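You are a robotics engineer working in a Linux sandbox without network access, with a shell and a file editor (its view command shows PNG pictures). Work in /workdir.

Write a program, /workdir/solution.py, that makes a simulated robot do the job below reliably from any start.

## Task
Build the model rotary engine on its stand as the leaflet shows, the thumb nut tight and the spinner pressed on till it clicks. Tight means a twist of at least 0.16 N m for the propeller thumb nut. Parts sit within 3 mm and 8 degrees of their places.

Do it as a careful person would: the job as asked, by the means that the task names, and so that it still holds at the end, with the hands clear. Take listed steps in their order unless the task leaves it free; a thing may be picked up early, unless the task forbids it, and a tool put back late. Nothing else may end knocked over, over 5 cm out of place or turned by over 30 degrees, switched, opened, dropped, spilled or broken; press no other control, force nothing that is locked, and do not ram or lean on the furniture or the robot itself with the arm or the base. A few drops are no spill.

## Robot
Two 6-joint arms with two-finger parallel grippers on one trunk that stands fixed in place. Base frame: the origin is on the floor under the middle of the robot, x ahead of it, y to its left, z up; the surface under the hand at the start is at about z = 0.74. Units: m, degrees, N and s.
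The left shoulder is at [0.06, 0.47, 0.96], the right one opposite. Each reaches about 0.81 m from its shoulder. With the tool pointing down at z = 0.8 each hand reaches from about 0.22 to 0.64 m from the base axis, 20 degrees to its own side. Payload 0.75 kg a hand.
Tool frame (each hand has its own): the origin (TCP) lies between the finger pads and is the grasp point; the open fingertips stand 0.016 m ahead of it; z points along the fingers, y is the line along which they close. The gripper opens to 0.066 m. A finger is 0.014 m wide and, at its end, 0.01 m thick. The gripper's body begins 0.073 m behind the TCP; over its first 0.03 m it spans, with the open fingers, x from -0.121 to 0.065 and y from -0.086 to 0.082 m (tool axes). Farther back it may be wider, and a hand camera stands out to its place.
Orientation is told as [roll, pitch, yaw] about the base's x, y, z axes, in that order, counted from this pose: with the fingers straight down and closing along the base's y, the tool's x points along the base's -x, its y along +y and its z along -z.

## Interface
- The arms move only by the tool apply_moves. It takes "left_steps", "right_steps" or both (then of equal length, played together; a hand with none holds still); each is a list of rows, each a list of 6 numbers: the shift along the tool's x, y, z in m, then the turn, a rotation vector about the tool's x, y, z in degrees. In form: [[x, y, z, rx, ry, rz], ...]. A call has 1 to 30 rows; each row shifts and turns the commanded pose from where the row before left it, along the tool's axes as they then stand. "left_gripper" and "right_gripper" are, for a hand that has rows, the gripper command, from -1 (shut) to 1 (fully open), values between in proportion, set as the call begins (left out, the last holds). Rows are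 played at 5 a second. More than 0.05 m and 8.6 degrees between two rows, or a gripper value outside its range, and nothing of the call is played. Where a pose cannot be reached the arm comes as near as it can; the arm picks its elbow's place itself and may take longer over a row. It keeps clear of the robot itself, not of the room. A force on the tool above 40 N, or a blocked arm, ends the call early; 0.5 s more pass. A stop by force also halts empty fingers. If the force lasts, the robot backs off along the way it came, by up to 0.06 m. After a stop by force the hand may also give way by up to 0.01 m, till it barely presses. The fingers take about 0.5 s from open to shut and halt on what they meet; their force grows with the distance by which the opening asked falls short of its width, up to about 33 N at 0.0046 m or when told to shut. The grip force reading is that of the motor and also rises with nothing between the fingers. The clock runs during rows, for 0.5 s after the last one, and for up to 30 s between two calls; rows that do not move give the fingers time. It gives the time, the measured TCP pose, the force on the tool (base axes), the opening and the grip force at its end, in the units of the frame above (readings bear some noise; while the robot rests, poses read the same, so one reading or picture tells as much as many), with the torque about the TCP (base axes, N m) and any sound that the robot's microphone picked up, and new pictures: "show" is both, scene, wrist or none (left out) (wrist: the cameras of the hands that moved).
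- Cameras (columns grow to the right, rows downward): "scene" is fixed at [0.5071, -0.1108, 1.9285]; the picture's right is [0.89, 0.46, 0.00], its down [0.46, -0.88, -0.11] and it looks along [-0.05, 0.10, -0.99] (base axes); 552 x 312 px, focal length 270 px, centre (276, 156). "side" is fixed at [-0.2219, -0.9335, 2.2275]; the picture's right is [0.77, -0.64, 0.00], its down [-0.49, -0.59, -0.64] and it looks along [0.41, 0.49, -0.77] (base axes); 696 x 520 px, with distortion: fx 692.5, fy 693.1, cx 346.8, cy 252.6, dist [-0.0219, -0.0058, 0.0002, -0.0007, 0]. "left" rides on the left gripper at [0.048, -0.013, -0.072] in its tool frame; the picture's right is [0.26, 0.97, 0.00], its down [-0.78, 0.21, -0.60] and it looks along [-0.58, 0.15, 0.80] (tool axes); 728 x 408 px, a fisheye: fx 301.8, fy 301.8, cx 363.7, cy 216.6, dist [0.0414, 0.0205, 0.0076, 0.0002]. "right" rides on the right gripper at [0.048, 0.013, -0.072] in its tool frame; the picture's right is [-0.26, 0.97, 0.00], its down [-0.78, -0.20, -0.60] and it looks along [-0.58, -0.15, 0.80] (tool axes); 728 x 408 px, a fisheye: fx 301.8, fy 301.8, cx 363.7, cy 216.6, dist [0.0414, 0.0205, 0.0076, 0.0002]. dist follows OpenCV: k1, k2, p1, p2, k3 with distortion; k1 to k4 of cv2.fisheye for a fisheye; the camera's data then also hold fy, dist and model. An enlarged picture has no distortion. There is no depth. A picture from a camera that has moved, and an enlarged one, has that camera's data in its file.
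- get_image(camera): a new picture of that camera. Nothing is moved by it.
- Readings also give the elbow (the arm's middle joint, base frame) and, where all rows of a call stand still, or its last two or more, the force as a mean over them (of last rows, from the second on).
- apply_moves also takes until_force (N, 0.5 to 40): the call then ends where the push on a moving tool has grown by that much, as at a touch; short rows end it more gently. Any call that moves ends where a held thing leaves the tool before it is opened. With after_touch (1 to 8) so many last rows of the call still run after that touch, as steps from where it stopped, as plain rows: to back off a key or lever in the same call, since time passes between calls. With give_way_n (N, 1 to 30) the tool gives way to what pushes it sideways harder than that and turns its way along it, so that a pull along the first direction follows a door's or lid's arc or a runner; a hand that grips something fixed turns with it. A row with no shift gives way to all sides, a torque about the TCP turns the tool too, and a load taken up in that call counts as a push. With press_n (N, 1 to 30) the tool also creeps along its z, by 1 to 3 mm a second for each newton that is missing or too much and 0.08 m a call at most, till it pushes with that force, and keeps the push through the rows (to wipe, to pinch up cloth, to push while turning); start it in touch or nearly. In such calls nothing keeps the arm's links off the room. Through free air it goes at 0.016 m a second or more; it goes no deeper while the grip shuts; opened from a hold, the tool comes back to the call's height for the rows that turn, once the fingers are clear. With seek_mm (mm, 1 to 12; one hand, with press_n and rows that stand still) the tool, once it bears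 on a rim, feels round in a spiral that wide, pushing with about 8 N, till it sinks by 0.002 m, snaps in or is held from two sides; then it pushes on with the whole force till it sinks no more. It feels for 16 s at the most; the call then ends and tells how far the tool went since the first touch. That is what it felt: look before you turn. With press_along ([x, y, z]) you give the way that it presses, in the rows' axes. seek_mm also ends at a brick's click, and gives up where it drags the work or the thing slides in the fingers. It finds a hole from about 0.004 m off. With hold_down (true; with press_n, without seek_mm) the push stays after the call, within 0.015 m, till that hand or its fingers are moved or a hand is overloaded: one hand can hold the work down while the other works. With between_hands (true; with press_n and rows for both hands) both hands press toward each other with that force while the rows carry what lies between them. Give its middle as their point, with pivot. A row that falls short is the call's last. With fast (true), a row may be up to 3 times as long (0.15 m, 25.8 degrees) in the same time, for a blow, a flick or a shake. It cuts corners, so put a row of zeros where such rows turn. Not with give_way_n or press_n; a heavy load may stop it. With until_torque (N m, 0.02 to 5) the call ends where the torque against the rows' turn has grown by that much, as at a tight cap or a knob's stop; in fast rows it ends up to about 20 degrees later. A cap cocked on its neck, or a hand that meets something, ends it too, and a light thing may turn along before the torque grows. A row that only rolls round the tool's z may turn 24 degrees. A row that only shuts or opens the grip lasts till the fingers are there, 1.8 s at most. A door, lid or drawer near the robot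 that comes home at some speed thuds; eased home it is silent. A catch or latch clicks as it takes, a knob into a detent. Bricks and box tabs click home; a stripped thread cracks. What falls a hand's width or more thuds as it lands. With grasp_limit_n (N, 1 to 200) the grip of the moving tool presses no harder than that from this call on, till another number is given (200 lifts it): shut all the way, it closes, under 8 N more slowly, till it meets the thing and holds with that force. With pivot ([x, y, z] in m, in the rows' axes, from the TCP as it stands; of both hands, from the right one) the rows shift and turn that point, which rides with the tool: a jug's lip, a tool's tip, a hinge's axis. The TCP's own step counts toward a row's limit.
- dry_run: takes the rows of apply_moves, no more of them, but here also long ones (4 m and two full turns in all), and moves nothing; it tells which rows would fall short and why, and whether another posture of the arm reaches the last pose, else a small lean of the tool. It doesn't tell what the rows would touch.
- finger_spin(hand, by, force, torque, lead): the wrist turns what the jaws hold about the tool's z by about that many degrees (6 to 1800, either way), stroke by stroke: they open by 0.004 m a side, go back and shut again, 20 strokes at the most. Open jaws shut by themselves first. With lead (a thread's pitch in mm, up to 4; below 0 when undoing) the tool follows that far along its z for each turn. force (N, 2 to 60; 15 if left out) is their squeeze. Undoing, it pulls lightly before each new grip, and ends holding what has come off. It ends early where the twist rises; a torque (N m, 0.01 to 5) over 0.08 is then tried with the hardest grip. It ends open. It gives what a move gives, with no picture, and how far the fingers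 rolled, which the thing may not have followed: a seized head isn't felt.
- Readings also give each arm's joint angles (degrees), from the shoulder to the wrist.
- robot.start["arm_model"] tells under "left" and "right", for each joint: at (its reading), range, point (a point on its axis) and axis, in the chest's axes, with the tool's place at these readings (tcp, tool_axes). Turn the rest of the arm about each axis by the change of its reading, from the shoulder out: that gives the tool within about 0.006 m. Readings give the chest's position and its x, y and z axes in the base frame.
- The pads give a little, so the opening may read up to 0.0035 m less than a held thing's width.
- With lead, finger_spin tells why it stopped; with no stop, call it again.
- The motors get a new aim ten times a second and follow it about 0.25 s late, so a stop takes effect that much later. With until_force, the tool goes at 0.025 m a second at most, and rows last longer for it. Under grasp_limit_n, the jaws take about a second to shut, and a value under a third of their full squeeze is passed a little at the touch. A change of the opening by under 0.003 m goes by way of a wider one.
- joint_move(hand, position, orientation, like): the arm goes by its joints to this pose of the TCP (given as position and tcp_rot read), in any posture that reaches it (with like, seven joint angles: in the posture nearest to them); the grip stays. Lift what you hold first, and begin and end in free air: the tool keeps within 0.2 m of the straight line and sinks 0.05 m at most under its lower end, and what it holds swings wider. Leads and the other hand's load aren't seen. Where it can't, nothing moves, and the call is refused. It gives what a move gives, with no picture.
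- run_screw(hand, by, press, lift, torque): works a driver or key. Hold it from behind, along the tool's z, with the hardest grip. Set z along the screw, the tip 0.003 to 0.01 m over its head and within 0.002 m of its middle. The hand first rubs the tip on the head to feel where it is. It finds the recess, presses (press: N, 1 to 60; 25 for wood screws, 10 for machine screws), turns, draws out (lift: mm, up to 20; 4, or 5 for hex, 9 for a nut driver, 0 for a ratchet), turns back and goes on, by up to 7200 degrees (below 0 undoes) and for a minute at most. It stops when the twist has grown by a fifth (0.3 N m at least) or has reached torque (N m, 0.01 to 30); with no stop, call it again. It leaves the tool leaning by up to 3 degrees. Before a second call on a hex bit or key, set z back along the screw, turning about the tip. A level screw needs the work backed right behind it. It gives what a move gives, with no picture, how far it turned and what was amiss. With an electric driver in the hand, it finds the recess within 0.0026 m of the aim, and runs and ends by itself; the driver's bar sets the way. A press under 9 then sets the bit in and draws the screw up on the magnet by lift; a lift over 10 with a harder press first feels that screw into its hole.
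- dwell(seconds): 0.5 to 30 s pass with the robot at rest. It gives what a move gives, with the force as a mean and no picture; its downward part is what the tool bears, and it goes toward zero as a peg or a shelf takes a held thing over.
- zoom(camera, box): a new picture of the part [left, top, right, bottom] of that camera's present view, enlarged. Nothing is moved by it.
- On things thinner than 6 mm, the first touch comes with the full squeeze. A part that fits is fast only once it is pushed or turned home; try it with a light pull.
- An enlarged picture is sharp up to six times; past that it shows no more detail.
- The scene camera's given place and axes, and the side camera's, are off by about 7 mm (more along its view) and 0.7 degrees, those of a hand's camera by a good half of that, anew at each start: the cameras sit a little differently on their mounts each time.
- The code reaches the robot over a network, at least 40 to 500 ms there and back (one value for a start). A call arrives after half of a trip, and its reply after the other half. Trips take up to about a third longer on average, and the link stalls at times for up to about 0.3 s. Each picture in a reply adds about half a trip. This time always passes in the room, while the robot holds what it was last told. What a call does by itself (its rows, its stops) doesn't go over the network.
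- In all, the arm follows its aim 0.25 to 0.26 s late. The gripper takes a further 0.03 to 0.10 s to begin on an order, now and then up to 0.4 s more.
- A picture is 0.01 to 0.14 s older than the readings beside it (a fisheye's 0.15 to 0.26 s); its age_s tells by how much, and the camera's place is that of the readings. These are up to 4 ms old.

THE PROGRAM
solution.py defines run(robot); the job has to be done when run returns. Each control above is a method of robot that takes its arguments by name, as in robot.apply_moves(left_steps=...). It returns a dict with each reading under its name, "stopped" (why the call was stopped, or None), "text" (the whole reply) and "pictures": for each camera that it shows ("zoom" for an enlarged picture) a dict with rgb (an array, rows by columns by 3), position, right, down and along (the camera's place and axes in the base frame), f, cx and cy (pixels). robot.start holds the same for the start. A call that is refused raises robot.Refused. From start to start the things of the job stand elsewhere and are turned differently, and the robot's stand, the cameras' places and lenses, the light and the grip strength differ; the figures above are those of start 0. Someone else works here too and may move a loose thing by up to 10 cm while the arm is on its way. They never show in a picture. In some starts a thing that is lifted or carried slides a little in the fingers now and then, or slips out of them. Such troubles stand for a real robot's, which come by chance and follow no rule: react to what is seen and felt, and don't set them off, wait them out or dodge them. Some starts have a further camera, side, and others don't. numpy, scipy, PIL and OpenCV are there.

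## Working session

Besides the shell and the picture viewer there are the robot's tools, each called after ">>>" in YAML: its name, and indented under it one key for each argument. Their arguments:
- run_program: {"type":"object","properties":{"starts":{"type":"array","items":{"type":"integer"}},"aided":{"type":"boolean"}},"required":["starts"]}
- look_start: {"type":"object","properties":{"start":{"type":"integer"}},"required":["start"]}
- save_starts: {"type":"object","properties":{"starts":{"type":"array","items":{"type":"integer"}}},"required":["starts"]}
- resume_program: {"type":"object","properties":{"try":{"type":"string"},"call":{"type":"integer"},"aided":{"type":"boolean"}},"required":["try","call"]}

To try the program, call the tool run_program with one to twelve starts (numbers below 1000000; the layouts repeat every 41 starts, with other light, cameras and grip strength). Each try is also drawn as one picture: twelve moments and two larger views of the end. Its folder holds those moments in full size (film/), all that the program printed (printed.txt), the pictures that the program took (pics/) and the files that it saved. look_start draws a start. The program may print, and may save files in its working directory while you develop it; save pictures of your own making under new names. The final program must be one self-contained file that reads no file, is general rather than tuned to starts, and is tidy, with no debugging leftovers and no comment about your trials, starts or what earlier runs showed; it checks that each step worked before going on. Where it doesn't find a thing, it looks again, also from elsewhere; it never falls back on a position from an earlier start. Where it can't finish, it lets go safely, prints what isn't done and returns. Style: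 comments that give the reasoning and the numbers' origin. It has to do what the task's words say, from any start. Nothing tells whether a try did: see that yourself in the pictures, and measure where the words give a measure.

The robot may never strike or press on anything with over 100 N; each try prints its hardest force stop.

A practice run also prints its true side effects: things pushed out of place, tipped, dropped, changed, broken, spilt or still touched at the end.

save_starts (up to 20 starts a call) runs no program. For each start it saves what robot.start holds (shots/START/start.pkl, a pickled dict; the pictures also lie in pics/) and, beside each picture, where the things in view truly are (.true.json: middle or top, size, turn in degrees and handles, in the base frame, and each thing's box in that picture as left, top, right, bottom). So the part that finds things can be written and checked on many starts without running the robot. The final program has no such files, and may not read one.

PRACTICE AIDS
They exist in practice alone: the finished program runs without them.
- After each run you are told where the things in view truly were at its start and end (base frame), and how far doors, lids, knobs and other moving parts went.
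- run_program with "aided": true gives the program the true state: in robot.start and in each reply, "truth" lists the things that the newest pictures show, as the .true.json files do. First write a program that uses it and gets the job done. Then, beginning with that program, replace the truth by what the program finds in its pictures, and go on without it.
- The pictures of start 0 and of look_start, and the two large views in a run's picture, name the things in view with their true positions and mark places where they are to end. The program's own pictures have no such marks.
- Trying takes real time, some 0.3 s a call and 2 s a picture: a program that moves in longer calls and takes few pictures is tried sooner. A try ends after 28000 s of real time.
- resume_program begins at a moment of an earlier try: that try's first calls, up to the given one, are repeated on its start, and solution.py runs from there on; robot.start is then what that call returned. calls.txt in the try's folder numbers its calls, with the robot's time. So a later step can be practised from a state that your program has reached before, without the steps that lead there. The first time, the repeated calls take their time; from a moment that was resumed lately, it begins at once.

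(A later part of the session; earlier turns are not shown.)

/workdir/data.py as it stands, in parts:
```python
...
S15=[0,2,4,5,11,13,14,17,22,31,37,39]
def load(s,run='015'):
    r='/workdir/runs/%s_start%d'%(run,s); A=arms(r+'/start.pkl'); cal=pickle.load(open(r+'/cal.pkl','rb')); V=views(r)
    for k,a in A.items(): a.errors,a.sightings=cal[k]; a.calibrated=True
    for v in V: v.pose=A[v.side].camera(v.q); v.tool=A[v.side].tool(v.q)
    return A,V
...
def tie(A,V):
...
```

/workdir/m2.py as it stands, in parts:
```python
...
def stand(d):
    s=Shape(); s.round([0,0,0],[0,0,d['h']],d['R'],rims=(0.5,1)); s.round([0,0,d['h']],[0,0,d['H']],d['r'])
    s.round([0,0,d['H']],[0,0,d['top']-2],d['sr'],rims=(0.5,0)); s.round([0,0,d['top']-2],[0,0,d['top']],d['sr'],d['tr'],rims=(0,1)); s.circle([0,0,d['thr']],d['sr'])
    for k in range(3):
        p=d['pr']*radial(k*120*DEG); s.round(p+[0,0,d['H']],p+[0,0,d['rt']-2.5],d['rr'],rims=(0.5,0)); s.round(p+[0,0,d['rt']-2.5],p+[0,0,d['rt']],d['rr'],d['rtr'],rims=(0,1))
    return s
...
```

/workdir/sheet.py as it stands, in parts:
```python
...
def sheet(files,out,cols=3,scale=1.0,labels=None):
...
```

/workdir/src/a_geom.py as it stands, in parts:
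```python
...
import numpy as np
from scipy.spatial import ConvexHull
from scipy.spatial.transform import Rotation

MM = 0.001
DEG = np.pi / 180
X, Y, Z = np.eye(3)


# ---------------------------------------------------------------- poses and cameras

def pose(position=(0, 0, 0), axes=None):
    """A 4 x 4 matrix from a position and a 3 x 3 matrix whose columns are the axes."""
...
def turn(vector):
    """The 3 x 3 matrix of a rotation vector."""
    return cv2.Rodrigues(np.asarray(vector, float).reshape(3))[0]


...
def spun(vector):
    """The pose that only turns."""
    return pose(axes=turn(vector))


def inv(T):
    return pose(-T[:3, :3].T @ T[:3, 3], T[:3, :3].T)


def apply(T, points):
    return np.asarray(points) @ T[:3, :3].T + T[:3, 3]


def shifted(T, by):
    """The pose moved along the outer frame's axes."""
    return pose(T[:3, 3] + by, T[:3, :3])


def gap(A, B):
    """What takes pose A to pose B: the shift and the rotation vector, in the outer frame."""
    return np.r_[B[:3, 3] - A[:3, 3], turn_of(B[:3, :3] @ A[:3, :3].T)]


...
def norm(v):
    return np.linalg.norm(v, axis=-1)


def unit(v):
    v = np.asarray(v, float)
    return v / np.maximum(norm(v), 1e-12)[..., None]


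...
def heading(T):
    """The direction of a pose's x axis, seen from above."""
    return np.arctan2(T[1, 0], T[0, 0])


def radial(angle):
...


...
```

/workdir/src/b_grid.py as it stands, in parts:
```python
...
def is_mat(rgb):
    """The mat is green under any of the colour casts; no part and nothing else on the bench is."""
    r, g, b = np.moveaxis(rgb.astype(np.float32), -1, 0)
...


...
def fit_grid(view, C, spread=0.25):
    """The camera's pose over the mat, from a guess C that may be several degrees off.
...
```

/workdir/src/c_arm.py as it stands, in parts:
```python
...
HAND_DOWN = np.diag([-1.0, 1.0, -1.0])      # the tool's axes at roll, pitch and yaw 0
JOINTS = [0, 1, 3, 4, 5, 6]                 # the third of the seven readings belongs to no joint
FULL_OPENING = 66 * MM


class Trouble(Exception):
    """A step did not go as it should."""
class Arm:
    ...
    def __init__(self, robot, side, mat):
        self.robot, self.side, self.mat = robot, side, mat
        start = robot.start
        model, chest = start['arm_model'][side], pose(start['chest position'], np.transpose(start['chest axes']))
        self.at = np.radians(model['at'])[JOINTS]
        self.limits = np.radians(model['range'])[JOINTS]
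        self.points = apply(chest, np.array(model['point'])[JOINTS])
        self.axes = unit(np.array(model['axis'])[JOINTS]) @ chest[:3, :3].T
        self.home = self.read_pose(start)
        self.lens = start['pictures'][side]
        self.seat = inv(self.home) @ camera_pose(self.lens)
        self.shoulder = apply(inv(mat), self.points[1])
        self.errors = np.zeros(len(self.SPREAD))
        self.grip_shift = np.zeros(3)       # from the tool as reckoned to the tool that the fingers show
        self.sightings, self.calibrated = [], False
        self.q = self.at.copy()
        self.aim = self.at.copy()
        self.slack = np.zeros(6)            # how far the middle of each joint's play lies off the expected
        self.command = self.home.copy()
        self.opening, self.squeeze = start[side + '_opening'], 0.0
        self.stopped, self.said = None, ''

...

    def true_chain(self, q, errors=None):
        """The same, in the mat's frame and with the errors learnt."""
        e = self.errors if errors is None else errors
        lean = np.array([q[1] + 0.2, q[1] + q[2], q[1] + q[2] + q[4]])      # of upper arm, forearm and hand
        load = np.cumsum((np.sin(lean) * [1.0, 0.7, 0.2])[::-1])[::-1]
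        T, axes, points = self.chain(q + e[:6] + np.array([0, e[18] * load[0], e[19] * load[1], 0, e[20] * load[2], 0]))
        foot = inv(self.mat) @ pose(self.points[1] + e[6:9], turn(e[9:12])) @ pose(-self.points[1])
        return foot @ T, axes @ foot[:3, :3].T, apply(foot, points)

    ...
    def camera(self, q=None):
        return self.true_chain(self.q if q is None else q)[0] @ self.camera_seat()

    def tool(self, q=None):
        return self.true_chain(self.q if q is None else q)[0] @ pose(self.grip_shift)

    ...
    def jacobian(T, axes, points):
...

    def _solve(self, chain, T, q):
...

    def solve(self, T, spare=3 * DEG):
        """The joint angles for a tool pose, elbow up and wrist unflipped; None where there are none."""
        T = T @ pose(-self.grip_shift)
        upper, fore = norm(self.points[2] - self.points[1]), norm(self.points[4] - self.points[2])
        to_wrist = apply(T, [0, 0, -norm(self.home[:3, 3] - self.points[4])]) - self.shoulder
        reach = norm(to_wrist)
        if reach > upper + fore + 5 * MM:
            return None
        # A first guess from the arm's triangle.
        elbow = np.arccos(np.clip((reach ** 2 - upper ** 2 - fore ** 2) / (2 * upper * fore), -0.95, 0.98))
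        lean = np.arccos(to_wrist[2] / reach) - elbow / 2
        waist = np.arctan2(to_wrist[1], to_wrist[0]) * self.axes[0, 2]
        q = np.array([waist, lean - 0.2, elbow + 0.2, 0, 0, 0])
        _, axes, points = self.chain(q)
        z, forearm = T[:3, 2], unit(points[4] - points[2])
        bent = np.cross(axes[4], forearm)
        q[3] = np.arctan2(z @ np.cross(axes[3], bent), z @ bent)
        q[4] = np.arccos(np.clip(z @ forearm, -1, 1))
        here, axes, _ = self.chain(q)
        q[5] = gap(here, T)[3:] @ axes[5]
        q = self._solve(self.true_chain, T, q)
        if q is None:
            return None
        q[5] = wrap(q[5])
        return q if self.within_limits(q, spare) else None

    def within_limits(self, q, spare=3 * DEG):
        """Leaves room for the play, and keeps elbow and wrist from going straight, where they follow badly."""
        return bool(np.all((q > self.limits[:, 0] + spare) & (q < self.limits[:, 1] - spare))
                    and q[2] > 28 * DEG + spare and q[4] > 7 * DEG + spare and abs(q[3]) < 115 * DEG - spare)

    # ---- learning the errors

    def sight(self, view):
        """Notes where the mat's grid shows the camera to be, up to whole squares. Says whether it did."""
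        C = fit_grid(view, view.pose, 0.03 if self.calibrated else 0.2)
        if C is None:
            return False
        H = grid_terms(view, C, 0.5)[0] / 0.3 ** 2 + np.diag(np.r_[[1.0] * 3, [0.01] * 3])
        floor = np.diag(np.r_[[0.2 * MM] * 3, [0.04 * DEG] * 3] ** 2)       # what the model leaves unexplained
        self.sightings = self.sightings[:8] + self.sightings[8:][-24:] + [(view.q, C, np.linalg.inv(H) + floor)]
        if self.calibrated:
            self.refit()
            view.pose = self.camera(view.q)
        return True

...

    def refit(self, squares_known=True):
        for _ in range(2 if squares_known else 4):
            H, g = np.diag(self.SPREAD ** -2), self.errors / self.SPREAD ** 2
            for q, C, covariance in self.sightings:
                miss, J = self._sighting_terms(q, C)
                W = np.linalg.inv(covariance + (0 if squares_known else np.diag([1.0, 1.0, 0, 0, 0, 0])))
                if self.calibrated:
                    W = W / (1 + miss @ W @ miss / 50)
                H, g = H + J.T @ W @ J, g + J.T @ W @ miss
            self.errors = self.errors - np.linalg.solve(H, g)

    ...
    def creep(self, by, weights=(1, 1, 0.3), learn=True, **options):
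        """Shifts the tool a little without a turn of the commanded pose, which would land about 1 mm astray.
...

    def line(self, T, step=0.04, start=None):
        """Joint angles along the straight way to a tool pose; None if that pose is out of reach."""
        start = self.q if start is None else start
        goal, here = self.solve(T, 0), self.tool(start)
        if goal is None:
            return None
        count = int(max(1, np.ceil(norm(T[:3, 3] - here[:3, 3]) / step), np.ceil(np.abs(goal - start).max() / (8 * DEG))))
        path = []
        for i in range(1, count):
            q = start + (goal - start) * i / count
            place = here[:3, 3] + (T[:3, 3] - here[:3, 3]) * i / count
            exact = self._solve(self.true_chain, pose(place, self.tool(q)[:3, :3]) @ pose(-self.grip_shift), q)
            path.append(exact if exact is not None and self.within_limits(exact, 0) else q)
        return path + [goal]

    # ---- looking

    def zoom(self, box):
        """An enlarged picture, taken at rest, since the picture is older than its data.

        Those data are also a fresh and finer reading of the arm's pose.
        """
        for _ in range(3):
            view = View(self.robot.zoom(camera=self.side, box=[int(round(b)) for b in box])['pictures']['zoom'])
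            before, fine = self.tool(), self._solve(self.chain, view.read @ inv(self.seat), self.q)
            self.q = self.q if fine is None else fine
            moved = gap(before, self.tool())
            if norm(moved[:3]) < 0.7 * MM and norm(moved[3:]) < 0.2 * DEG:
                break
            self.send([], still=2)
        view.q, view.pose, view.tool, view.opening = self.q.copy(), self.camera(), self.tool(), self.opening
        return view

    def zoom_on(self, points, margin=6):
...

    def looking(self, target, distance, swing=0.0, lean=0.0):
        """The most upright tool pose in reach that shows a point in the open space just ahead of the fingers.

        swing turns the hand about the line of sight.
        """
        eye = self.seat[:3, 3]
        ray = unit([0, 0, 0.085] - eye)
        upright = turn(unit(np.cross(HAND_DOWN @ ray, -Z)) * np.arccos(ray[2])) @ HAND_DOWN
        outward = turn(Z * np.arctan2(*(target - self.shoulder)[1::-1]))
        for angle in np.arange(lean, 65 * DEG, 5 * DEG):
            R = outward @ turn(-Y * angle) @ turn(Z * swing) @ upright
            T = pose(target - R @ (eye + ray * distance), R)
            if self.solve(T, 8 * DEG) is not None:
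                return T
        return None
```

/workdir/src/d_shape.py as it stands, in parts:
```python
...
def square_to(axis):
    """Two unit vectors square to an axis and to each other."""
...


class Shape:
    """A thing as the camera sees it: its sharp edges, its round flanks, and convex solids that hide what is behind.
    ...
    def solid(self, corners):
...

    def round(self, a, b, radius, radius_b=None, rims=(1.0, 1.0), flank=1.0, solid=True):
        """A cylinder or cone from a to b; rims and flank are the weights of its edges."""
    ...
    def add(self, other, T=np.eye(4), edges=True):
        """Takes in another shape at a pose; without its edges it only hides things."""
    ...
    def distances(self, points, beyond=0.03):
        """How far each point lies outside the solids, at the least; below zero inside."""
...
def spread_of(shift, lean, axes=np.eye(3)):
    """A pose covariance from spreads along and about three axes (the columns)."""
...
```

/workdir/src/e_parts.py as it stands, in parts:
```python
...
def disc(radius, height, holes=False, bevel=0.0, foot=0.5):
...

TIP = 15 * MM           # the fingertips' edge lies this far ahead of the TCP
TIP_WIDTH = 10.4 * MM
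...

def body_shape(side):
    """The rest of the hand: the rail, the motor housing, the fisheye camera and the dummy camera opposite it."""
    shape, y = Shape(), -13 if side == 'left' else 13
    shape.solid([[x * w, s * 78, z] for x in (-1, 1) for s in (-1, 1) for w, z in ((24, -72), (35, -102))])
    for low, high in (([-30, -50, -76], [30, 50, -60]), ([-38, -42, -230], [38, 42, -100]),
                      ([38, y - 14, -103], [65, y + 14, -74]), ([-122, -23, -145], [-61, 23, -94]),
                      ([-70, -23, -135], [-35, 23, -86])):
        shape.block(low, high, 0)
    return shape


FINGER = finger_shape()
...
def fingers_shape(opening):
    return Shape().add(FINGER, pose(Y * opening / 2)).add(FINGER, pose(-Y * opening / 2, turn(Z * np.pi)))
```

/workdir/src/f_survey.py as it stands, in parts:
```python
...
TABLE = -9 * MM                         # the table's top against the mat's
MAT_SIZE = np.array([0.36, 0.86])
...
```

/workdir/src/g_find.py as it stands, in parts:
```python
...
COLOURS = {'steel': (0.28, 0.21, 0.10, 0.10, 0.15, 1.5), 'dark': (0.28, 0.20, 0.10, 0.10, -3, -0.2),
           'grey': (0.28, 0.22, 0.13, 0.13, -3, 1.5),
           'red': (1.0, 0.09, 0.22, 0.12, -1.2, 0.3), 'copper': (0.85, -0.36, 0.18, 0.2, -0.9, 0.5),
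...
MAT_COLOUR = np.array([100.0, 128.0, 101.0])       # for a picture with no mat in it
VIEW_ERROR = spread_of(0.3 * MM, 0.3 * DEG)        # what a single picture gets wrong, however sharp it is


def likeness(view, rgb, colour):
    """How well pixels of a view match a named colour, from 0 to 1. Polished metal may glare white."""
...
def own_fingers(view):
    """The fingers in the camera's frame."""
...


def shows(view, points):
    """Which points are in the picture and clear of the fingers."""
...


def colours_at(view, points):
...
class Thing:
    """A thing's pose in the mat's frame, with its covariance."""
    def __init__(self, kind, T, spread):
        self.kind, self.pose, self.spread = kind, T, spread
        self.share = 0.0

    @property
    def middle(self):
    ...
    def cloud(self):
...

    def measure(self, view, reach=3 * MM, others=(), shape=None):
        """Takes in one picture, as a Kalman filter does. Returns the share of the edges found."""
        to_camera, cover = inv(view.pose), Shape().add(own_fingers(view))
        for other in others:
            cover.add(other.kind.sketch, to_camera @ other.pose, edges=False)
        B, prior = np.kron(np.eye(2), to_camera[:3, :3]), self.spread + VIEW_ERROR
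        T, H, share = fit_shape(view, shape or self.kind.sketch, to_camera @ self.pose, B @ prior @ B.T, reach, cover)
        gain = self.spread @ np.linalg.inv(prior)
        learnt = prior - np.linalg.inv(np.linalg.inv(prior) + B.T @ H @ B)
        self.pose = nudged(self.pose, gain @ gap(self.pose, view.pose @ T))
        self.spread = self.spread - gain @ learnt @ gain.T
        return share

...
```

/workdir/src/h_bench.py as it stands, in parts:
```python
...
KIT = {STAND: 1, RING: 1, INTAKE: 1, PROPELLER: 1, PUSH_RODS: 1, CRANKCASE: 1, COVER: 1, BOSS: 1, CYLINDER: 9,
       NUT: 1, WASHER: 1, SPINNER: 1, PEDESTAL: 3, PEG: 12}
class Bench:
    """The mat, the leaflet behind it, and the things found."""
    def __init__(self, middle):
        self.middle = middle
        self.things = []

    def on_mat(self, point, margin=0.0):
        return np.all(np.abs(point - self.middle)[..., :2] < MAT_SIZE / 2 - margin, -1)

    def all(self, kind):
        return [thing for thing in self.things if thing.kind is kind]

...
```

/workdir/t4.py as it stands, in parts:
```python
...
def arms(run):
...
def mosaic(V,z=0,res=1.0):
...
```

```bash
cd /workdir
python3 - <<'E'
p='src/c_arm.py'; s=open(p).read()
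s=s.replace("""        self.grip_shift = np.zeros(3)       # from the tool as reckoned to the tool that the fingers show
""","")
s=s.replace("return self.true_chain(self.q if q is None else q)[0] @ pose(self.grip_shift)","return self.true_chain(self.q if q is None else q)[0]")
s=s.replace("pose(place, self.tool(q)[:3, :3]) @ pose(-self.grip_shift), q)","pose(place, self.tool(q)[:3, :3]), q)")
s=s.replace("""        foot = inv(self.mat) @ pose(self.points[1] + e[6:9], turn(e[9:12])) @ pose(-self.points[1])
""","""        foot = self.foot(e)
""")
s=s.replace("""    def true_chain(self, q, errors=None):
""","""    def foot(self, errors):
        return inv(self.mat) @ pose(self.points[1] + errors[6:9], turn(errors[9:12])) @ pose(-self.points[1])

    def true_chain(self, q, errors=None):
""")
old=s[s.index("    def solve(self"):s.index("    # ---- learning the errors")]
new='''    def rough(self, poses):
        """Joint angles for many tool poses at once, elbow up and wrist unflipped, from the arm's triangle.

        A pose beyond reach gives a straight elbow, which the limits rule out.
        """
        poses = inv(self.foot(self.errors)) @ poses
        upper, fore, hand = self.points[2] - self.points[1], self.points[4] - self.points[2], self.home[:3, 3] - self.points[4]
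        y, z = poses[..., :3, 1], poses[..., :3, 2]
        to_wrist = poses[..., :3, 3] - norm(hand) * z - self.points[1]
        reach, a, b = norm(to_wrist), norm(upper), norm(fore)
        elbow = np.arccos(np.clip((reach ** 2 - a ** 2 - b ** 2) / (2 * a * b), -1, 1))
        lean = np.arccos(to_wrist[..., 2] / reach) - np.arctan2(b * np.sin(elbow), a + b * np.cos(elbow))
        azimuth = np.arctan2(to_wrist[..., 1], to_wrist[..., 0])
        forearm = radial(azimuth) * np.sin(lean + elbow)[..., None] + Z * np.cos(lean + elbow)[..., None]
        level, hinge = radial(azimuth + np.pi / 2), unit(np.cross(forearm, z))

        def angle(u, v, axis):
            return np.arctan2(np.sum(np.cross(u, v) * axis, -1), np.sum(u * v, -1))

        return np.stack([azimuth * self.axes[0, 2], lean - KINK, elbow + KINK,
                         angle(level, hinge, forearm) * np.sign(self.axes[3] @ fore), angle(forearm, z, hinge),
                         angle(hinge, y, z) * np.sign(self.axes[5] @ hand)], -1) - self.errors[:6]

    def solve(self, T, spare=3 * DEG):
        """The joint angles for a tool pose; None where there are none."""
        q = self.rough(T)
        q = self._solve(self.true_chain, T, q) if self.within_limits(q, spare - 4 * DEG) else None
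        return q if q is not None and self.within_limits(q, spare) else None

    def within_limits(self, q, spare=3 * DEG):
        """Leaves room for the play, and keeps elbow and wrist from going straight, where they follow badly."""
        low = np.maximum(self.limits[:, 0], np.radians([-180, -180, 28, -115, 7, -180]))
        high = np.minimum(self.limits[:, 1], np.radians([180, 180, 165, 115, 112, 180]))
        return np.all((q > low + spare) & (q < high - spare), -1)

    def strain(self, poses):
        """How awkward each pose is: 0 for an easy one, infinite out of reach."""
        q = self.rough(poses)
        _, _, elbow, roll, pitch, spin = np.moveaxis(q, -1, 0) / DEG
        over = np.maximum([(55 - elbow) / 15, (elbow - 135) / 15, (28 - pitch) / 12, (pitch - 95) / 10, (abs(spin) - 140) / 25], 0)
        return np.where(self.within_limits(q, 5 * DEG), (over ** 2).sum(0) + 0.5 * (roll / 90) ** 2, np.inf)

'''
s=s.replace(old,new)
s=s.replace("FULL_OPENING = 66 * MM\n","FULL_OPENING = 66 * MM\nKINK = np.arctan2(0.06, 0.3)                # the elbow lies this much ahead of the upper arm's own line\n")
s=s.replace("q[1] + 0.2","q[1] + KINK")
open(p,'w').write(s)

p='src/e_parts.py'; s=open(p).read()
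old=s[s.index("TIP = 15 * MM"):s.index("def body_shape")]
new='''TIP = np.array([3.3, 0, 16.3]) * MM       # the middle of the fingertips' edge in the tool's frame
TIP_WIDTH = 10.4 * MM


def finger_shape():
    """The finger on the +y side, when shut: a wedge that widens and thickens toward its root."""
    shape = Shape()
    inner = [[5.2, 0, 0], [17.8, 3.5, -35.6], [29, 7, -78]]
    outer = [[4.7, 2.4, 0], [13, 17, -35.6], [29, 27, -78]]
    for i in (0, 1):
        side = np.array(inner[i:i + 2] + outer[i:i + 2])
        shape.solid(np.r_[side, side * [-1, 1, 1]] + TIP / MM)
    return shape


'''
s=s.replace(old,new)
s=s.replace("add(FINGER, pose(-Y * opening / 2, turn(Z * np.pi)))","add(FINGER, pose(-Y * opening / 2, np.diag([1, -1, 1])))")
open(p,'w').write(s)

p='src/g_find.py'; s=open(p).read()
s=s.replace("""VIEW_ERROR = spread_of(0.3 * MM, 0.3 * DEG)        # what a single picture gets wrong, however sharp it is
""","")
s=s.replace("""        B, prior = np.kron(np.eye(2), to_camera[:3, :3]), self.spread + VIEW_ERROR
""","""        # What a single picture gets wrong, however sharp it is: depth and lean most of all.
        ray = self.middle - view.pose[:3, 3]
        own = spread_of([0.15 * MM, 0.15 * MM, 0.006 * norm(ray)], np.array([0.6, 0.6, 0.25]) * DEG,
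                        np.column_stack([*square_to(unit(ray)), unit(ray)]))
        B, prior = np.kron(np.eye(2), to_camera[:3, :3]), self.spread + own
""")
s=s.replace("""    def measure(self, view, reach=3 * MM, others=(), shape=None):
        \"\"\"Takes in one picture, as a Kalman filter does. Returns the share of the edges found.\"\"\"
        to_camera, cover = inv(view.pose), Shape().add(own_fingers(view))
        for other in others:
            cover.add(other.kind.sketch, to_camera @ other.pose, edges=False)
""","""    def measure(self, view, reach=3 * MM, others=(), shape=None):
        \"\"\"Takes in one picture, as a Kalman filter does. Returns the share of the edges found.

        others are shapes, each with its pose, that may hide some of the thing.
        \"\"\"
        to_camera, cover = inv(view.pose), Shape().add(own_fingers(view))
        for other, T in others:
            cover.add(other, to_camera @ T, edges=False)
""")
s=s.replace("        self.share = 0.0\n","        self.share, self.placed = 0.0, False\n")
open(p,'w').write(s)

p='src/h_bench.py'; s=open(p).read()
s=s.replace("""        self.things = []
""","""        self.things = []
        self.leaflet = (-np.inf, np.inf)        # its ends along y
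""")
s=s.replace("""    def all(self, kind):
""","""    def measure(self, views):
        \"\"\"Finds the mat's edges and the leaflet's ends.\"\"\"
        def profile(points, test):      # how much of each row of points passes, where any view shows it
            passed, shown = np.zeros((2, len(points)))
            for view in views:
                flat = points.reshape(-1, 3)
                valid = shows(view, flat) & (unit(view.pose[:3, 3] - flat)[:, 2] > 0.6)
                passed += (valid & test(view, colours_at(view, flat))).reshape(len(points), -1).sum(1)
                shown += valid.reshape(len(points), -1).sum(1)
            return passed / np.maximum(shown, 1)

        steps = np.arange(-30, 31) * MM
        for axis in (0, 1):
            out, along = np.eye(3)[axis], np.linspace(-0.45, 0.45, 60)[:, None] * MAT_SIZE[1 - axis] * np.eye(3)[1 - axis]
            green = [profile(self.middle + (steps[:, None, None] + sign * MAT_SIZE[axis] / 2) * out + along,
                             lambda view, rgb: is_mat(rgb)) - 0.4 for sign in (-1, 1)]
            self.middle = self.middle + out * steps[np.argmax(np.cumsum(green[1] - green[0]))]
        y = self.middle[1] + np.arange(-0.5, 0.5, 0.01)
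        strip = y[:, None, None] * Y + (self.middle[0] + MAT_SIZE[0] / 2 + np.arange(40, 76, 3)[:, None] * MM) * X
        paper = np.convolve(profile(strip, lambda view, rgb: likeness(view, rgb, 'paper') > 0.3), np.ones(3) / 3, 'same')
        total = np.r_[0, np.cumsum(paper - 0.25)]
        first, last = np.unravel_index(np.argmax(np.triu(total - total[:, None])), (len(total),) * 2)
        if last - first > 15:
            self.leaflet = (y[first] - 0.015, y[last - 1] + 0.015)

    def floor(self, points, margin=-3 * MM):
        return np.where(self.on_mat(points, margin), 0.0, TABLE)

    def headroom(self, points):
        \"\"\"How far points are from mat, table and leaflet, which begins 15 mm behind the mat and leans back.\"\"\"
        x, y, z = np.moveaxis(points, -1, 0)
        before = self.middle[0] + MAT_SIZE[0] / 2 + 12 * MM + 0.25 * z - x
        return np.minimum(z - self.floor(points), np.max([before, self.leaflet[0] - y, y - self.leaflet[1], z - 0.35], 0))

    def all(self, kind):
""")
open(p,'w').write(s)
p='src/g_find.py'; s=open(p).read()
s=s.replace("'grey': (0.28, 0.22, 0.13, 0.13, -3, 1.5),","'grey': (0.28, 0.22, 0.13, 0.13, -3, 1.5), 'paper': (0.28, 0.17, 0.10, 0.12, 0.2, 1.5),")
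open(p,'w').write(s)
E
cat > t11.py <<'E'
from data import *
from h_bench import *
ims=[]
for s in S15:
    A,V=load(s); tie(A,V); V=[v for v in V if v.tag=='survey']; b=Bench(V[0].mid); b.measure(V)
    a=A['left']; e=max(np.abs(A[v.side].rough(v.tool)-v.q).max() for v in V)/DEG
    print(s,V[0].mid[:2]/MM,b.middle[:2]/MM,np.array(b.leaflet)/MM,'%.2f'%e)
    if s in(0,4,11,22,31,39):
        im=mosaic(V,res=2)[:130]
        for y in b.leaflet: cv2.line(im,(int((740-y/MM)/2),0),(int((740-y/MM)/2),130),(0,0,255),1)
        ims.append(im)
sheet(ims,'v/a.png',2,1)
E
python3 t11.py
```

```text
0 [470.   0.] [470.  20.] [-195.  265.] 0.15
2 [470.  30.] [470.  20.] [-235.  115.] 0.17
4 [460. 130.] [470. 120.] [-145.  315.] 0.29
5 [530. -30.] [509. -20.] [-275.  185.] 0.13
11 [470. 180.] [470. 160.] [-135.  165.] 0.19
13 [520.  20.] [530.  20.] [-285.  175.] 0.13
14 [470.  30.] [470.  20.] [-175.  295.] 0.18
17 [530. -30.] [530. -20.] [-255.  205.] 0.32
22 [520. -40.] [510. -20.] [-255.  205.] 0.35
31 [530.  80.] [530.  80.] [-125.  335.] 0.32
37 [420.  70.] [410.  81.] [-54. 396.] 0.23
39 [460.  20.] [470.  20.] [-165.  185.] 0.25
```

View /workdir/v/a.png

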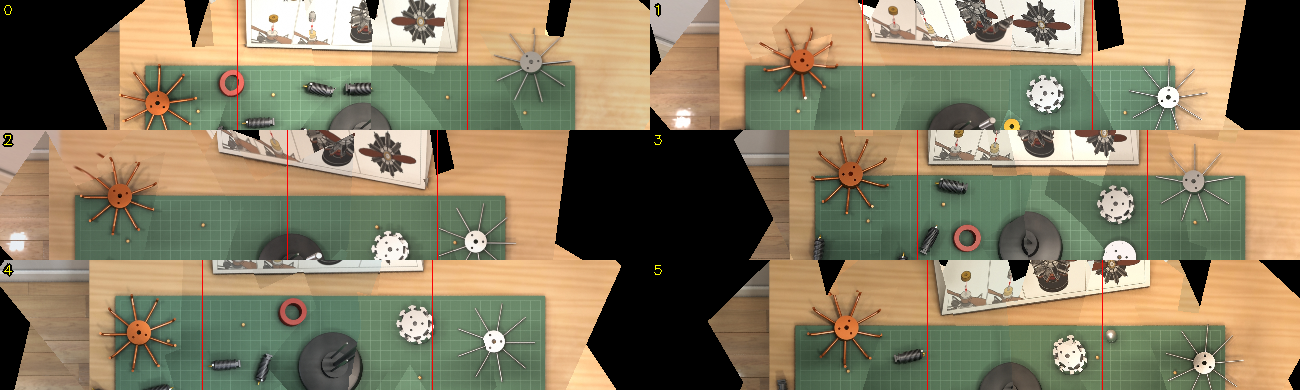

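```bash
cd /workdir && python3 - <<'E'
p='src/a_geom.py'; s=open(p).read()
s=s.replace("from scipy.spatial import ConvexHull\n","from scipy.spatial import ConvexHull, cKDTree\n")
s=s.replace("X, Y, Z = np.eye(3)\n","X, Y, Z = np.eye(3)\nHOOKS = {}  #dev\ndef log(*a, **k): HOOKS.get('log', print)(*a, **k)  #dev\ndef show(*a, **k): HOOKS.get('show', lambda *a, **k: 0)(*a, **k)  #dev\nU = np.r_[[MM] * 3, [DEG] * 3]  #dev\n")
open(p,'w').write(s)
p='src/c_arm.py'; s=open(p).read()
s=s.replace("""        self.limits = np.radians(model['range'])[JOINTS]
""","""        # Within its range, elbow and wrist are kept from going straight, where they follow badly.
        self.low = np.maximum(np.radians(model['range'])[JOINTS, 0], np.radians([-180, -180, 28, -115, 7, -180]))
        self.high = np.minimum(np.radians(model['range'])[JOINTS, 1], np.radians([180, 180, 165, 115, 112, 180]))
""")
old=s[s.index("    def within_limits"):s.index("    def strain")]
s=s.replace(old,'''    def within_limits(self, q, spare=3 * DEG):
        return np.all((q > self.low + spare) & (q < self.high - spare), -1)

    def toward(self, T, q):
        """Joint angles near q for a pose on the way: its place counts, its orientation may give."""
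        first, W = q, np.diag([1, 1, 1, 0.01, 0.01, 0.01])
        for _ in range(5):
            here, axes, points = self.true_chain(q)
            J = self.jacobian(here, axes, points)
            step = np.linalg.solve(J.T @ W @ J + 1e-4 * np.eye(6), J.T @ W @ gap(here, T) + 1e-4 * (first - q))
            q = np.clip(q + step * min(1, 0.4 / max(np.abs(step).max(), 1e-9)), self.low, self.high)
        return q

''')
old=s[s.index("        path = []\n        for i in range(1, count):"):s.index("    # ---- looking")]
s=s.replace(old,'''        path = []
        for i in range(1, count):
            q = start + (goal - start) * i / count
            path.append(self.toward(pose(here[:3, 3] + (T[:3, 3] - here[:3, 3]) * i / count, self.tool(q)[:3, :3]), q))
        return path + [goal]

''')
s=s.replace("""        C = fit_grid(view, view.pose, 0.03 if self.calibrated else 0.2)
        if C is None:
            return False
""","""        C = fit_grid(view, view.pose, 0.03 if self.calibrated else 0.2)
        if C is None or self.calibrated and norm(gap(view.pose, C)[:3]) > 6 * MM:
            return False
""")
s=s.replace("""    def refit(self, squares_known=True):""","""    def shift_frame(self, by):
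        \"\"\"Takes all sightings to lie some whole squares farther along the grid.\"\"\"
        self.sightings = [(q, shifted(C, by), covariance) for q, C, covariance in self.sightings]
        self.errors[6:9] += by
        self.refit()

    def refit(self, squares_known=True):""")
s=s.replace("""    def looking(self, target, distance, swing=0.0, lean=0.0):
        \"\"\"The most upright tool pose in reach that shows a point in the open space just ahead of the fingers.

        swing turns the hand about the line of sight.
        \"\"\"""","""    def place(self, view):
        \"\"\"Works out anew where a picture of this arm's was taken, with all that has been learnt since.\"\"\"
        view.pose, view.tool = self.camera(view.q), self.tool(view.q)

    def looking(self, target, distance, swing=0.0, lean=0.0, aside=0.0):
        \"\"\"The most upright tool pose in reach that shows a point in the open space just ahead of the fingers.

        The line of sight leans away from the shoulder by lean at least, and sideways by aside; swing turns
        the hand about it.
        \"\"\"""")
s=s.replace("R = outward @ turn(-Y * angle) @ turn(Z * swing) @ upright","R = outward @ turn(-Y * angle) @ turn(X * aside) @ turn(Z * swing) @ upright")
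s=s.replace("""        view.q, view.pose, view.tool, view.opening = self.q.copy(), self.camera(), self.tool(), self.opening
        return view
""","""        view.q, view.side, view.opening = self.q.copy(), self.side, self.opening
        self.place(view)
        return view
""")
s=s.replace("""            if self.solve(T, 8 * DEG) is not None:
                return T""","""            if self.strain(T) < 2.5:
                return T""")
s=s.replace("""    def line(self, T""","""    def sink(self, T, step=8 * MM, within=0.7 * MM):
        \"\"\"Lowers the tool onto a pose in short steps, steering by the readings. Returns the height left over.

        Each step asks only for itself, so that what holds the tool up is pressed with a few newtons at most.
        \"\"\"
        stalls = 0
        while stalls < 2:
            miss = gap(self.tool(), T)[:3]
            if miss[2] > -within:
                break
            down, height = min(max(-0.8 * miss[2], 1 * MM), step), self.tool()[2, 3]
            self.creep(np.r_[miss[:2], -down - 2 * MM * stalls], learn=False)
            stalls = stalls + 1 if height - self.tool()[2, 3] < 0.25 * down or self.stopped else 0
            log('   sink', gap(T, self.tool()) / U, self.stopped or '', level=2)  #dev
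        return self.tool()[2, 3] - T[2, 3]

    def line(self, T""")
open(p,'w').write(s)
E
cat > src/i_plan.py <<'E'
from h_bench import *

# ---------------------------------------------------------------- keeping clear, and choosing grasps

HAND_CLOUDS = {side: Shape().add(body).add(fingers_shape(FULL_OPENING)).cloud(10 * MM) for side, body in BODIES.items()}
FINGER_CORNERS = np.concatenate([solid[3] for solid in FINGER.solids])
BODY_CORNERS = {side: np.concatenate([solid[3] for solid in body.solids]) for side, body in BODIES.items()}


class Space:
    """What an arm must keep clear of: the bench, the things on it, and maybe the other hand."""

    def __init__(self, bench, arm, without=(), other=None, more=()):
        self.bench, self.arm = bench, arm
        clouds = [thing.cloud() for thing in bench.things if thing not in without] + list(more)
        self.points = np.concatenate(clouds + ([apply(other.tool(), HAND_CLOUDS[other.side])] if other else [[Z * 9]]))
        self.tree = cKDTree(self.points)

    def hand(self, T, opening):
        """The hand's clearance. Body and forearm are known less exactly than the fingers and get a margin."""
        local = apply(inv(T), self.points)
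        local = local[np.all(np.abs(local - [-0.03, 0, -0.1]) < [0.125, 0.11, 0.15], 1)]
        folded = np.c_[local[:, 0], np.abs(local[:, 1]) - opening / 2, local[:, 2]]
        tips = FINGER_CORNERS + Y * opening / 2
        fingers, body = apply(T, np.r_[tips, tips * [1, -1, 1]]), apply(T, BODY_CORNERS[self.arm.side])
        wrist = apply(T, -0.2 * Z)
        forearm = wrist + np.outer([0, 0.05, 0.1], unit(self.arm.shoulder + 0.25 * Z - wrist))
        return min(FINGER.distances(folded).min(initial=0.03), self.bench.headroom(fingers).min(),
                   BODIES[self.arm.side].distances(local).min(initial=0.03) - 3 * MM,
                   self.bench.headroom(body).min() - 6 * MM, self.tree.query(forearm)[0].min() - 0.045,
                   norm((body - self.arm.shoulder)[:, :2]).min() - 0.11)

    def load(self, points):
        return min(self.tree.query(points, distance_upper_bound=0.05)[0].min(), self.bench.headroom(points).min())

    def route(self, goal, opening, load=None, margin=22 * MM):
        """Joint angles that swing the hand to a goal, lifted just enough over whatever stands between.

        load is the points of a held thing in the tool's frame.
        """
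        arm = self.arm
        ends = arm.tool(), arm.tool(goal)
        count = int(max(2, norm(gap(*ends)[:3]) / (15 * MM), np.abs(goal - arm.q).max() / (4 * DEG)))
        shares = np.linspace(0, 1, count + 1)
        swing = [arm.q + (goal - arm.q) * share for share in shares]
        poses = [arm.tool(q) for q in swing]
        for T, share in zip(poses, shares):
            T[2, 3] = ends[0][2, 3] + (ends[1][2, 3] - ends[0][2, 3]) * share

        def clearance(q):
            T = arm.tool(q)
            return min(self.hand(T, opening), 1.0 if load is None else self.load(apply(T, load)))

        def lifted(i, lift):
            return arm.toward(shifted(poses[i], Z * lift), swing[i])

        # Near its ends a route need be no clearer than they are.
        places = np.array([T[:3, 3] for T in poses])
        needed = np.min([np.full(count + 1, margin)] + [clearance(swing[i]) - 2 * MM + 0.7 * norm(places - places[i])
                                                        for i in (0, -1)], 0)
        lifts, checked = np.zeros(count + 1), np.full(count + 1, -1.0)
        apart = np.abs(np.arange(count + 1) - np.arange(count + 1)[:, None])
        while np.any(lifts != checked):
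            for i in np.nonzero(lifts != checked)[0]:
                while clearance(lifted(i, lifts[i])) < needed[i]:
                    lifts[i] += 15 * MM
                    if lifts[i] > 0.3:
                        raise Trouble('there is no free way for the %s hand' % arm.side)
                checked[i] = lifts[i]
            # The arm trails its aim and cuts corners, so it rises two steps early, and on a ramp.
            lifts = np.maximum(lifts, (checked * (lifts == checked) - 15 * MM * np.maximum(apart - 0, 0)).max(1))
        lifts = np.maximum(lifts, (lifts - 15 * MM * np.maximum(apart - 1, 0)).max(1))
        rise, fall = (np.arange(0, lift, 20 * MM)[1:] for lift in lifts[[0, -1]])
        over = [lifted(i, lifts[i]) for i in range(count + 1)]
        return ([lifted(0, lift) for lift in rise] + over[:1] * (2 if len(rise) else 1) + over[1:-1][1::2 if load is None else 1]
                + over[-1:] * (2 if len(fall) else 1) + [lifted(count, lift) for lift in fall[::-1]] + [goal])


def gripping(tip, axes):
    """The tool's pose with the middle of its fingertips at a point."""
    return pose(tip - axes @ TIP, axes)


def grasps_of(kind):
    """All ways to hold a kind, as tool poses in its frame, each with a cost."""
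    found = []
    if kind is CYLINDER:
        for along in (30, 40, 24):
            for pitch in np.arange(-45, 46, 7.5):
                for aside in (0, -10, 10, -20, 20):
                    for flip in (0, np.pi):
                        R = turn(X * aside * DEG) @ turn(Y * pitch * DEG) @ HAND_DOWN @ turn(Z * flip)
                        depth = 5.5 * MM - 2 * MM * abs(aside) / 20
                        found.append((gripping(X * along * MM + R[:, 2] * depth, R),
                                      (along != 30) + (pitch / 35) ** 2 + (aside / 7) ** 2))
    else:
        # The fingertips stay above spokes; discs wider than the opening are taken by a chord.
        clear = {INTAKE: 7, PUSH_RODS: 4.5, WASHER: 0.8}.get(kind, 1.5) * MM
        for yaw in np.arange(0, 360, 40 if kind.radius > 0.03 else 10) * DEG:
            for pitch in np.arange(0, 51, 5) * DEG:
                for flip in (0, np.pi):
                    for higher in (0, 2.5 * MM)[:1 + (kind.height > 8 * MM)]:
                        R = turn(Z * yaw) @ turn(-Y * pitch) @ HAND_DOWN @ turn(Z * flip)
                        ahead = -CHORD - TIP_WIDTH / 2 * np.cos(pitch) if kind.radius > 0.03 else 6 * MM * np.sin(pitch)
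                        tip = ahead * radial(yaw) + Z * (clear + higher + TIP_WIDTH / 2 * np.sin(pitch))
                        found.append((gripping(tip, R), (pitch / (45 * DEG)) ** 2 + 0.5 * (flip > 0) + 2 * (higher > 0)))
    return np.array([T for T, _ in found]), np.array([cost for _, cost in found])


CHORD = 10 * MM
WIDTHS = {CYLINDER: 20.6 * MM, CRANKCASE: 63 * MM, COVER: 62 * MM}


def width_of(kind):
    return WIDTHS.get(kind, 2 * kind.radius)


def opening_for(kind):
    return min(width_of(kind) + (8 if kind is CYLINDER else 11) * MM, FULL_OPENING)


class Goal:
    """Where a thing may be let go, what that choice costs, and from how high it comes down to there."""

    def __init__(self, T, cost=0.0, rise=30 * MM, seat=None):
        self.pose, self.cost, self.rise, self.seat = T, cost, rise, T if seat is None else seat


def choose(bench, arms, thing, goals, held=None):
    """The cheapest arm, grasp and goal for which both ends are in reach and clear; None if there is none.

    held is the grasp already made, if any.
    """
    kind, opening = thing.kind, opening_for(thing.kind)
    grasps, costs = grasps_of(kind) if held is None else (held[None], np.zeros(1))
    places = np.array([goal.pose for goal in goals])[:, None] @ grasps
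    tops = places.copy()
    tops[..., 2, 3] += np.array([goal.rise for goal in goals])[:, None]
    totals = np.array([costs + np.array([goal.cost for goal in goals])[:, None] + arm.strain(places) + arm.strain(tops)
                       + (arm.strain(thing.pose @ grasps) if held is None else 0) for arm in arms])
    spaces, known = [Space(bench, arm, [thing]) for arm in arms], {}

    def free(a, T, rises, least):
        key = a, len(rises), tuple(np.round(T[:3].ravel(), 3))
        if key not in known:
            known[key] = all(spaces[a].hand(shifted(T, Z * rise), opening) > least for rise in rises)
        return known[key]

    for index in np.argsort(totals, None)[:np.isfinite(totals).sum()]:
        a, m, n = np.unravel_index(index, totals.shape)
        if held is None and not free(a, thing.pose @ grasps[n], (0, 15 * MM, 35 * MM), 0.5 * MM):
            continue
        if free(a, places[m, n], np.linspace(0, goals[m].rise, 4), 0.3 * MM if held is None else -1 * MM):
            log('  choose', kind.name, arms[a].side, 'cost %.1f' % totals[a, m, n], 'checks', len(known), 'tool z', grasps[n][:3, 2], 'x', grasps[n][:3, 0], 'q', arms[a].rough(places[m, n]) / DEG, 'drop %.0f' % ((goals[m].pose - goals[m].seat)[2, 3] / MM))  #dev
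            return arms[a], grasps[n], goals[m]
    return None


def seats_on_shaft(stand, kind):
    """The places of a disc. Where the hand would meet the shaft, it may slide the last bit by itself."""
    goals = []
    for yaw in NINTHS[::3] if kind.fold == 3 else np.arange(0, 360, 10) * DEG:
        seat = stand.pose @ pose(Z * kind.seat, turn(Z * yaw))
        for slide in np.array([0, 8, 16, 28]) * MM:
            if not slide or kind.seat + slide < (ROD_TOP - 15) * MM:
                goals.append(Goal(shifted(seat, Z * slide), slide / (5 * MM), (SHAFT_TOP + 12) * MM - kind.seat - slide, seat))
    return goals


def slot_pose(crankcase, slot):
    """A cylinder's place: its flange in the middle of the slot's play, and on the slot's floor."""
    return crankcase @ spun(Z * NINTHS[slot]) @ pose(np.array([25.05, 0, 12]) * MM)
E
cat > t12.py <<'E'
from data import *
from i_plan import *
import time
K={k.name:k for k in KIT}
for s in map(int,sys.argv[1:]):
    A,V=load(s); tie(A,V); V=[v for v in V if v.tag=='survey']; b=Bench(V[0].mid); b.measure(V)
    b.things=[Thing(K[n],T,S) for n,T,S,m in pickle.load(open('v/things%d.pkl'%s,'rb'))]; st=b.all(STAND)[0]; arms_=list(A.values())
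    print(s,[norm((st.pose[:3,3]-a.shoulder)[:2]).round(3) for a in arms_])
    for k in (RING,INTAKE,CRANKCASE,CYLINDER,COVER,PUSH_RODS,BOSS,PROPELLER,WASHER,NUT):
        if k is CYLINDER:
            cc=b.all(CRANKCASE)[0].pose; G,c=grasps_of(k); t=b.all(k)[0]; o=[]
            HOOKS['log']=lambda *a,**k:0
            for i in range(9):
                best=[]
                for a in arms_:
                    sp=Space(b,a,[t]); P_=slot_pose(cc,i)@G; cost=c+a.strain(P_)
                    best+=[next((cost[n] for n in np.argsort(cost) if np.isfinite(cost[n]) and sp.hand(P_[n],0.028)>0),99)]
                o.append('%d:%.0f'%(heading(slot_pose(cc,i))/DEG,min(best)))
            print('  slots',*o); HOOKS.clear(); continue
        if not b.all(k): continue
        t=b.all(k)[0]; t0=time.time(); g=seats_on_shaft(st,k); r=choose(b,arms_,t,g)
        if r is None: print('  NONE',k.name,'%.1fs'%(time.time()-t0))
        t.pose=g[0].seat
E
python3 t12.py 0 17 31 37 | sed 's/  */ /g'
```

```text
0 [np.float64(0.633), np.float64(0.662)]
 choose mounting ring left cost 1.1 checks 120 tool z [ 0.11 -0.63 -0.77] x [-0.13 0.75 -0.64] q [ 39.61 48.13 76.32 43.66 26.06 -65.29] drop 0
 choose intake pipe ring left cost 0.7 checks 42 tool z [-0.5 0.29 -0.82] x [ 0.71 -0.41 -0.57] q [ 42.52 45.71 74.82 20.46 26.33 -33.45] drop 0
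 choose crankcase right cost 0.6 checks 2 tool z [-0.25 -0.43 -0.87] x [ 0.43 0.75 -0.5 ] q [ 51.03 50.74 60.13 -13.12 41.57 30.27] drop 0
 slots 29:8 69:1 109:0 149:0 -170:0 -130:0 -90:0 -50:9 -10:99
 choose crankcase cover right cost 0.7 checks 3 tool z [ 0.38 0.32 -0.87] x [-0.66 -0.56 -0.5 ] q [ 42.51 49.73 58.13 21.14 45.59 -37.31] drop 0
 choose push rod ring right cost 0.7 checks 2 tool z [ 0.56 0.1 -0.82] x [-0.81 -0.14 -0.57] q [48.89 47.84 61.01 -6.4 36.35 14.51] drop 0
 choose propeller boss right cost 0.7 checks 2 tool z [-0. -0.57 -0.82] x [ 0. 0.82 -0.57] q [46.73 46.65 61.09 5.2 36.68 -4.78] drop 0
 choose propeller left cost 0.3 checks 4 tool z [-0.21 0.37 -0.91] x [ 0.45 -0.78 -0.42] q [45.15 44.4 60.36 1.02 49.04 -5.29] drop 0
 choose washer right cost 0.7 checks 2 tool z [-0. -0.57 -0.82] x [ 0. 0.82 -0.57] q [46.71 45.04 59.51 5.06 39.88 -4.6 ] drop 0
 choose thumb nut right cost 2.7 checks 286 tool z [ 0.1 -0.56 -0.82] x [-0.14 0.81 -0.57] q [46.71 44.6 58.91 5.02 40.91 -4.55] drop 0
17 [np.float64(0.704), np.float64(0.677)]
 choose mounting ring left cost 1.5 checks 2 tool z [-0.12 -0.7 -0.71] x [ 0.12 0.7 -0.71] q [ 43.75 59.75 54.74 12.91 24.19 -19.56] drop 0
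 choose intake pipe ring left cost 2.0 checks 2 tool z [-0.75 -0.13 -0.64] x [ 0.63 0.11 -0.77] q [ 51.87 60.18 53. -51.82 33.35 66.05] drop 0
 choose crankcase right cost 0.6 checks 2 tool z [-0.25 -0.43 -0.87] x [ 0.43 0.75 -0.5 ] q [43.89 50.77 59.84 -9.54 41.7 20. ] drop 0
 slots 29:99 69:99 109:1 149:1 -170:0 -130:0 -90:1 -50:99 -10:99
 choose crankcase cover right cost 0.6 checks 2 tool z [ 0.5 0. -0.87] x [-0.87 0. -0.5 ] q [43.88 49.08 59.07 -9.02 44.1 19.3 ] drop 0
 choose push rod ring right cost 0.7 checks 2 tool z [-0.2 -0.54 -0.82] x [ 0.28 0.77 -0.57] q [41.72 48.5 59.53 -0.79 37.95 2.69] drop 0
 choose propeller boss right cost 0.7 checks 4 tool z [-0.44 0.37 -0.82] x [ 0.63 -0.53 -0.57] q [41.71 47.66 58.93 -0.71 39.39 2.59] drop 0
 choose propeller right cost 2.7 checks 246 tool z [-0.56 -0.1 -0.82] x [ 0.81 0.14 -0.57] q [41.7 46.79 58.11 -0.63 41.07 2.48] drop 0
 choose washer right cost 0.7 checks 2 tool z [-0.1 -0.56 -0.82] x [ 0.14 0.81 -0.57] q [41.7 46.1 57.29 -0.56 42.59 2.39] drop 0
 choose thumb nut right cost 0.7 checks 4 tool z [ 0.54 0.2 -0.82] x [-0.77 -0.28 -0.57] q [41.69 45.82 56.89 -0.53 43.26 2.35] drop 0
31 [np.float64(0.638), np.float64(0.747)]
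 choose mounting ring left cost 1.0 checks 15 tool z [ 0.6 -0.22 -0.77] x [-0.72 0.26 -0.64] q [ 44.08 50.05 71.63 -42.06 33.1 67.31] drop 0
 choose intake pipe ring left cost 0.7 checks 30 tool z [ 0.29 0.5 -0.82] x [-0.41 -0.71 -0.57] q [39.05 46.39 72.74 -9.57 28.19 18.04] drop 0
 choose crankcase right cost 3.3 checks 3 tool z [ 0.59 0.49 -0.64] x [-0.49 -0.41 -0.77] q [ 41.48 63.19 44.66 40.68 34.41 -58.92] drop 0
 slots 29:9 69:3 109:0 149:0 -170:0 -130:1 -90:4 -50:99 -10:99
 choose crankcase cover right cost 3.5 checks 6 tool z [ 0.59 0.49 -0.64] x [-0.49 -0.41 -0.77] q [ 41.48 61.22 44.64 38.75 35.9 -56.59] drop 0
 choose push rod ring right cost 3.8 checks 2 tool z [ 0.72 0.26 -0.64] x [-0.6 -0.22 -0.77] q [47.49 60.46 43.58 3.38 27.24 -8.52] drop 0
 choose propeller boss right cost 3.4 checks 2 tool z [-0. -0.77 -0.64] x [ 0. 0.64 -0.77] q [47.48 59.57 43.21 3.17 28.5 -8.29] drop 0
 choose propeller left cost 2.5 checks 239 tool z [ 0.27 -0.32 -0.91] x [-0.58 0.69 -0.42] q [36.91 45.94 56.23 4.28 54.25 -4.19] drop 0
 choose washer right cost 3.5 checks 2 tool z [-0. -0.77 -0.64] x [ 0. 0.64 -0.77] q [47.48 57.93 41.9 2.76 31.43 -7.82] drop 0
 choose thumb nut left cost 0.8 checks 22 tool z [ 0.56 -0.1 -0.82] x [-0.81 0.14 -0.57] q [36.76 38.79 69.9 5.55 37.76 -5.4 ] drop 0
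37 [np.float64(0.548), np.float64(0.672)]
 choose mounting ring left cost 1.1 checks 58 tool z [ 0.22 -0.6 -0.77] x [-0.26 0.72 -0.64] q [ 58.05 53.95 63.87 -42.61 69.4 107.24] drop 0
 choose intake pipe ring left cost 0.8 checks 361 tool z [ 0.2 0.54 -0.82] x [-0.28 -0.77 -0.57] q [ 50.6 36.49 92.84 -41.62 27.19 65.37] drop 0
 choose crankcase right cost 0.8 checks 2 tool z [ 0.38 0.32 -0.87] x [-0.66 -0.56 -0.5 ] q [ 51.1 52.83 56.95 13.69 41.7 -26.29] drop 0
 slots 30:0 70:0 110:0 150:0 -169:0 -129:0 -89:0 -49:3 -9:2
 choose crankcase cover right cost 0.8 checks 2 tool z [ 0.1 -0.56 -0.82] x [-0.14 0.81 -0.57] q [ 50.55 48.45 63.36 18.6 35.52 -30.9 ] drop 0
 choose push rod ring right cost 0.8 checks 2 tool z [ 0.5 0.29 -0.82] x [-0.71 -0.41 -0.57] q [ 53.22 50.22 57.31 6.25 37.09 -10.11] drop 0
 choose propeller boss left cost 0.5 checks 48 tool z [ 0.49 -0.09 -0.87] x [-0.85 0.15 -0.5 ] q [45.39 29.9 90.32 -4.32 31.4 9.05] drop 0
 choose propeller left cost 0.0 checks 2 tool z [-0.13 -0.11 -0.98] x [ 0.75 0.63 -0.17] q [44.58 40.12 65.05 0.33 66.25 4.55] drop 0
 choose washer right cost 0.8 checks 2 tool z [-0.44 0.37 -0.82] x [ 0.63 -0.53 -0.57] q [55.33 47.81 55.12 -4.55 41.5 8.11] drop 0
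 NONE thumb nut 1.7s
```

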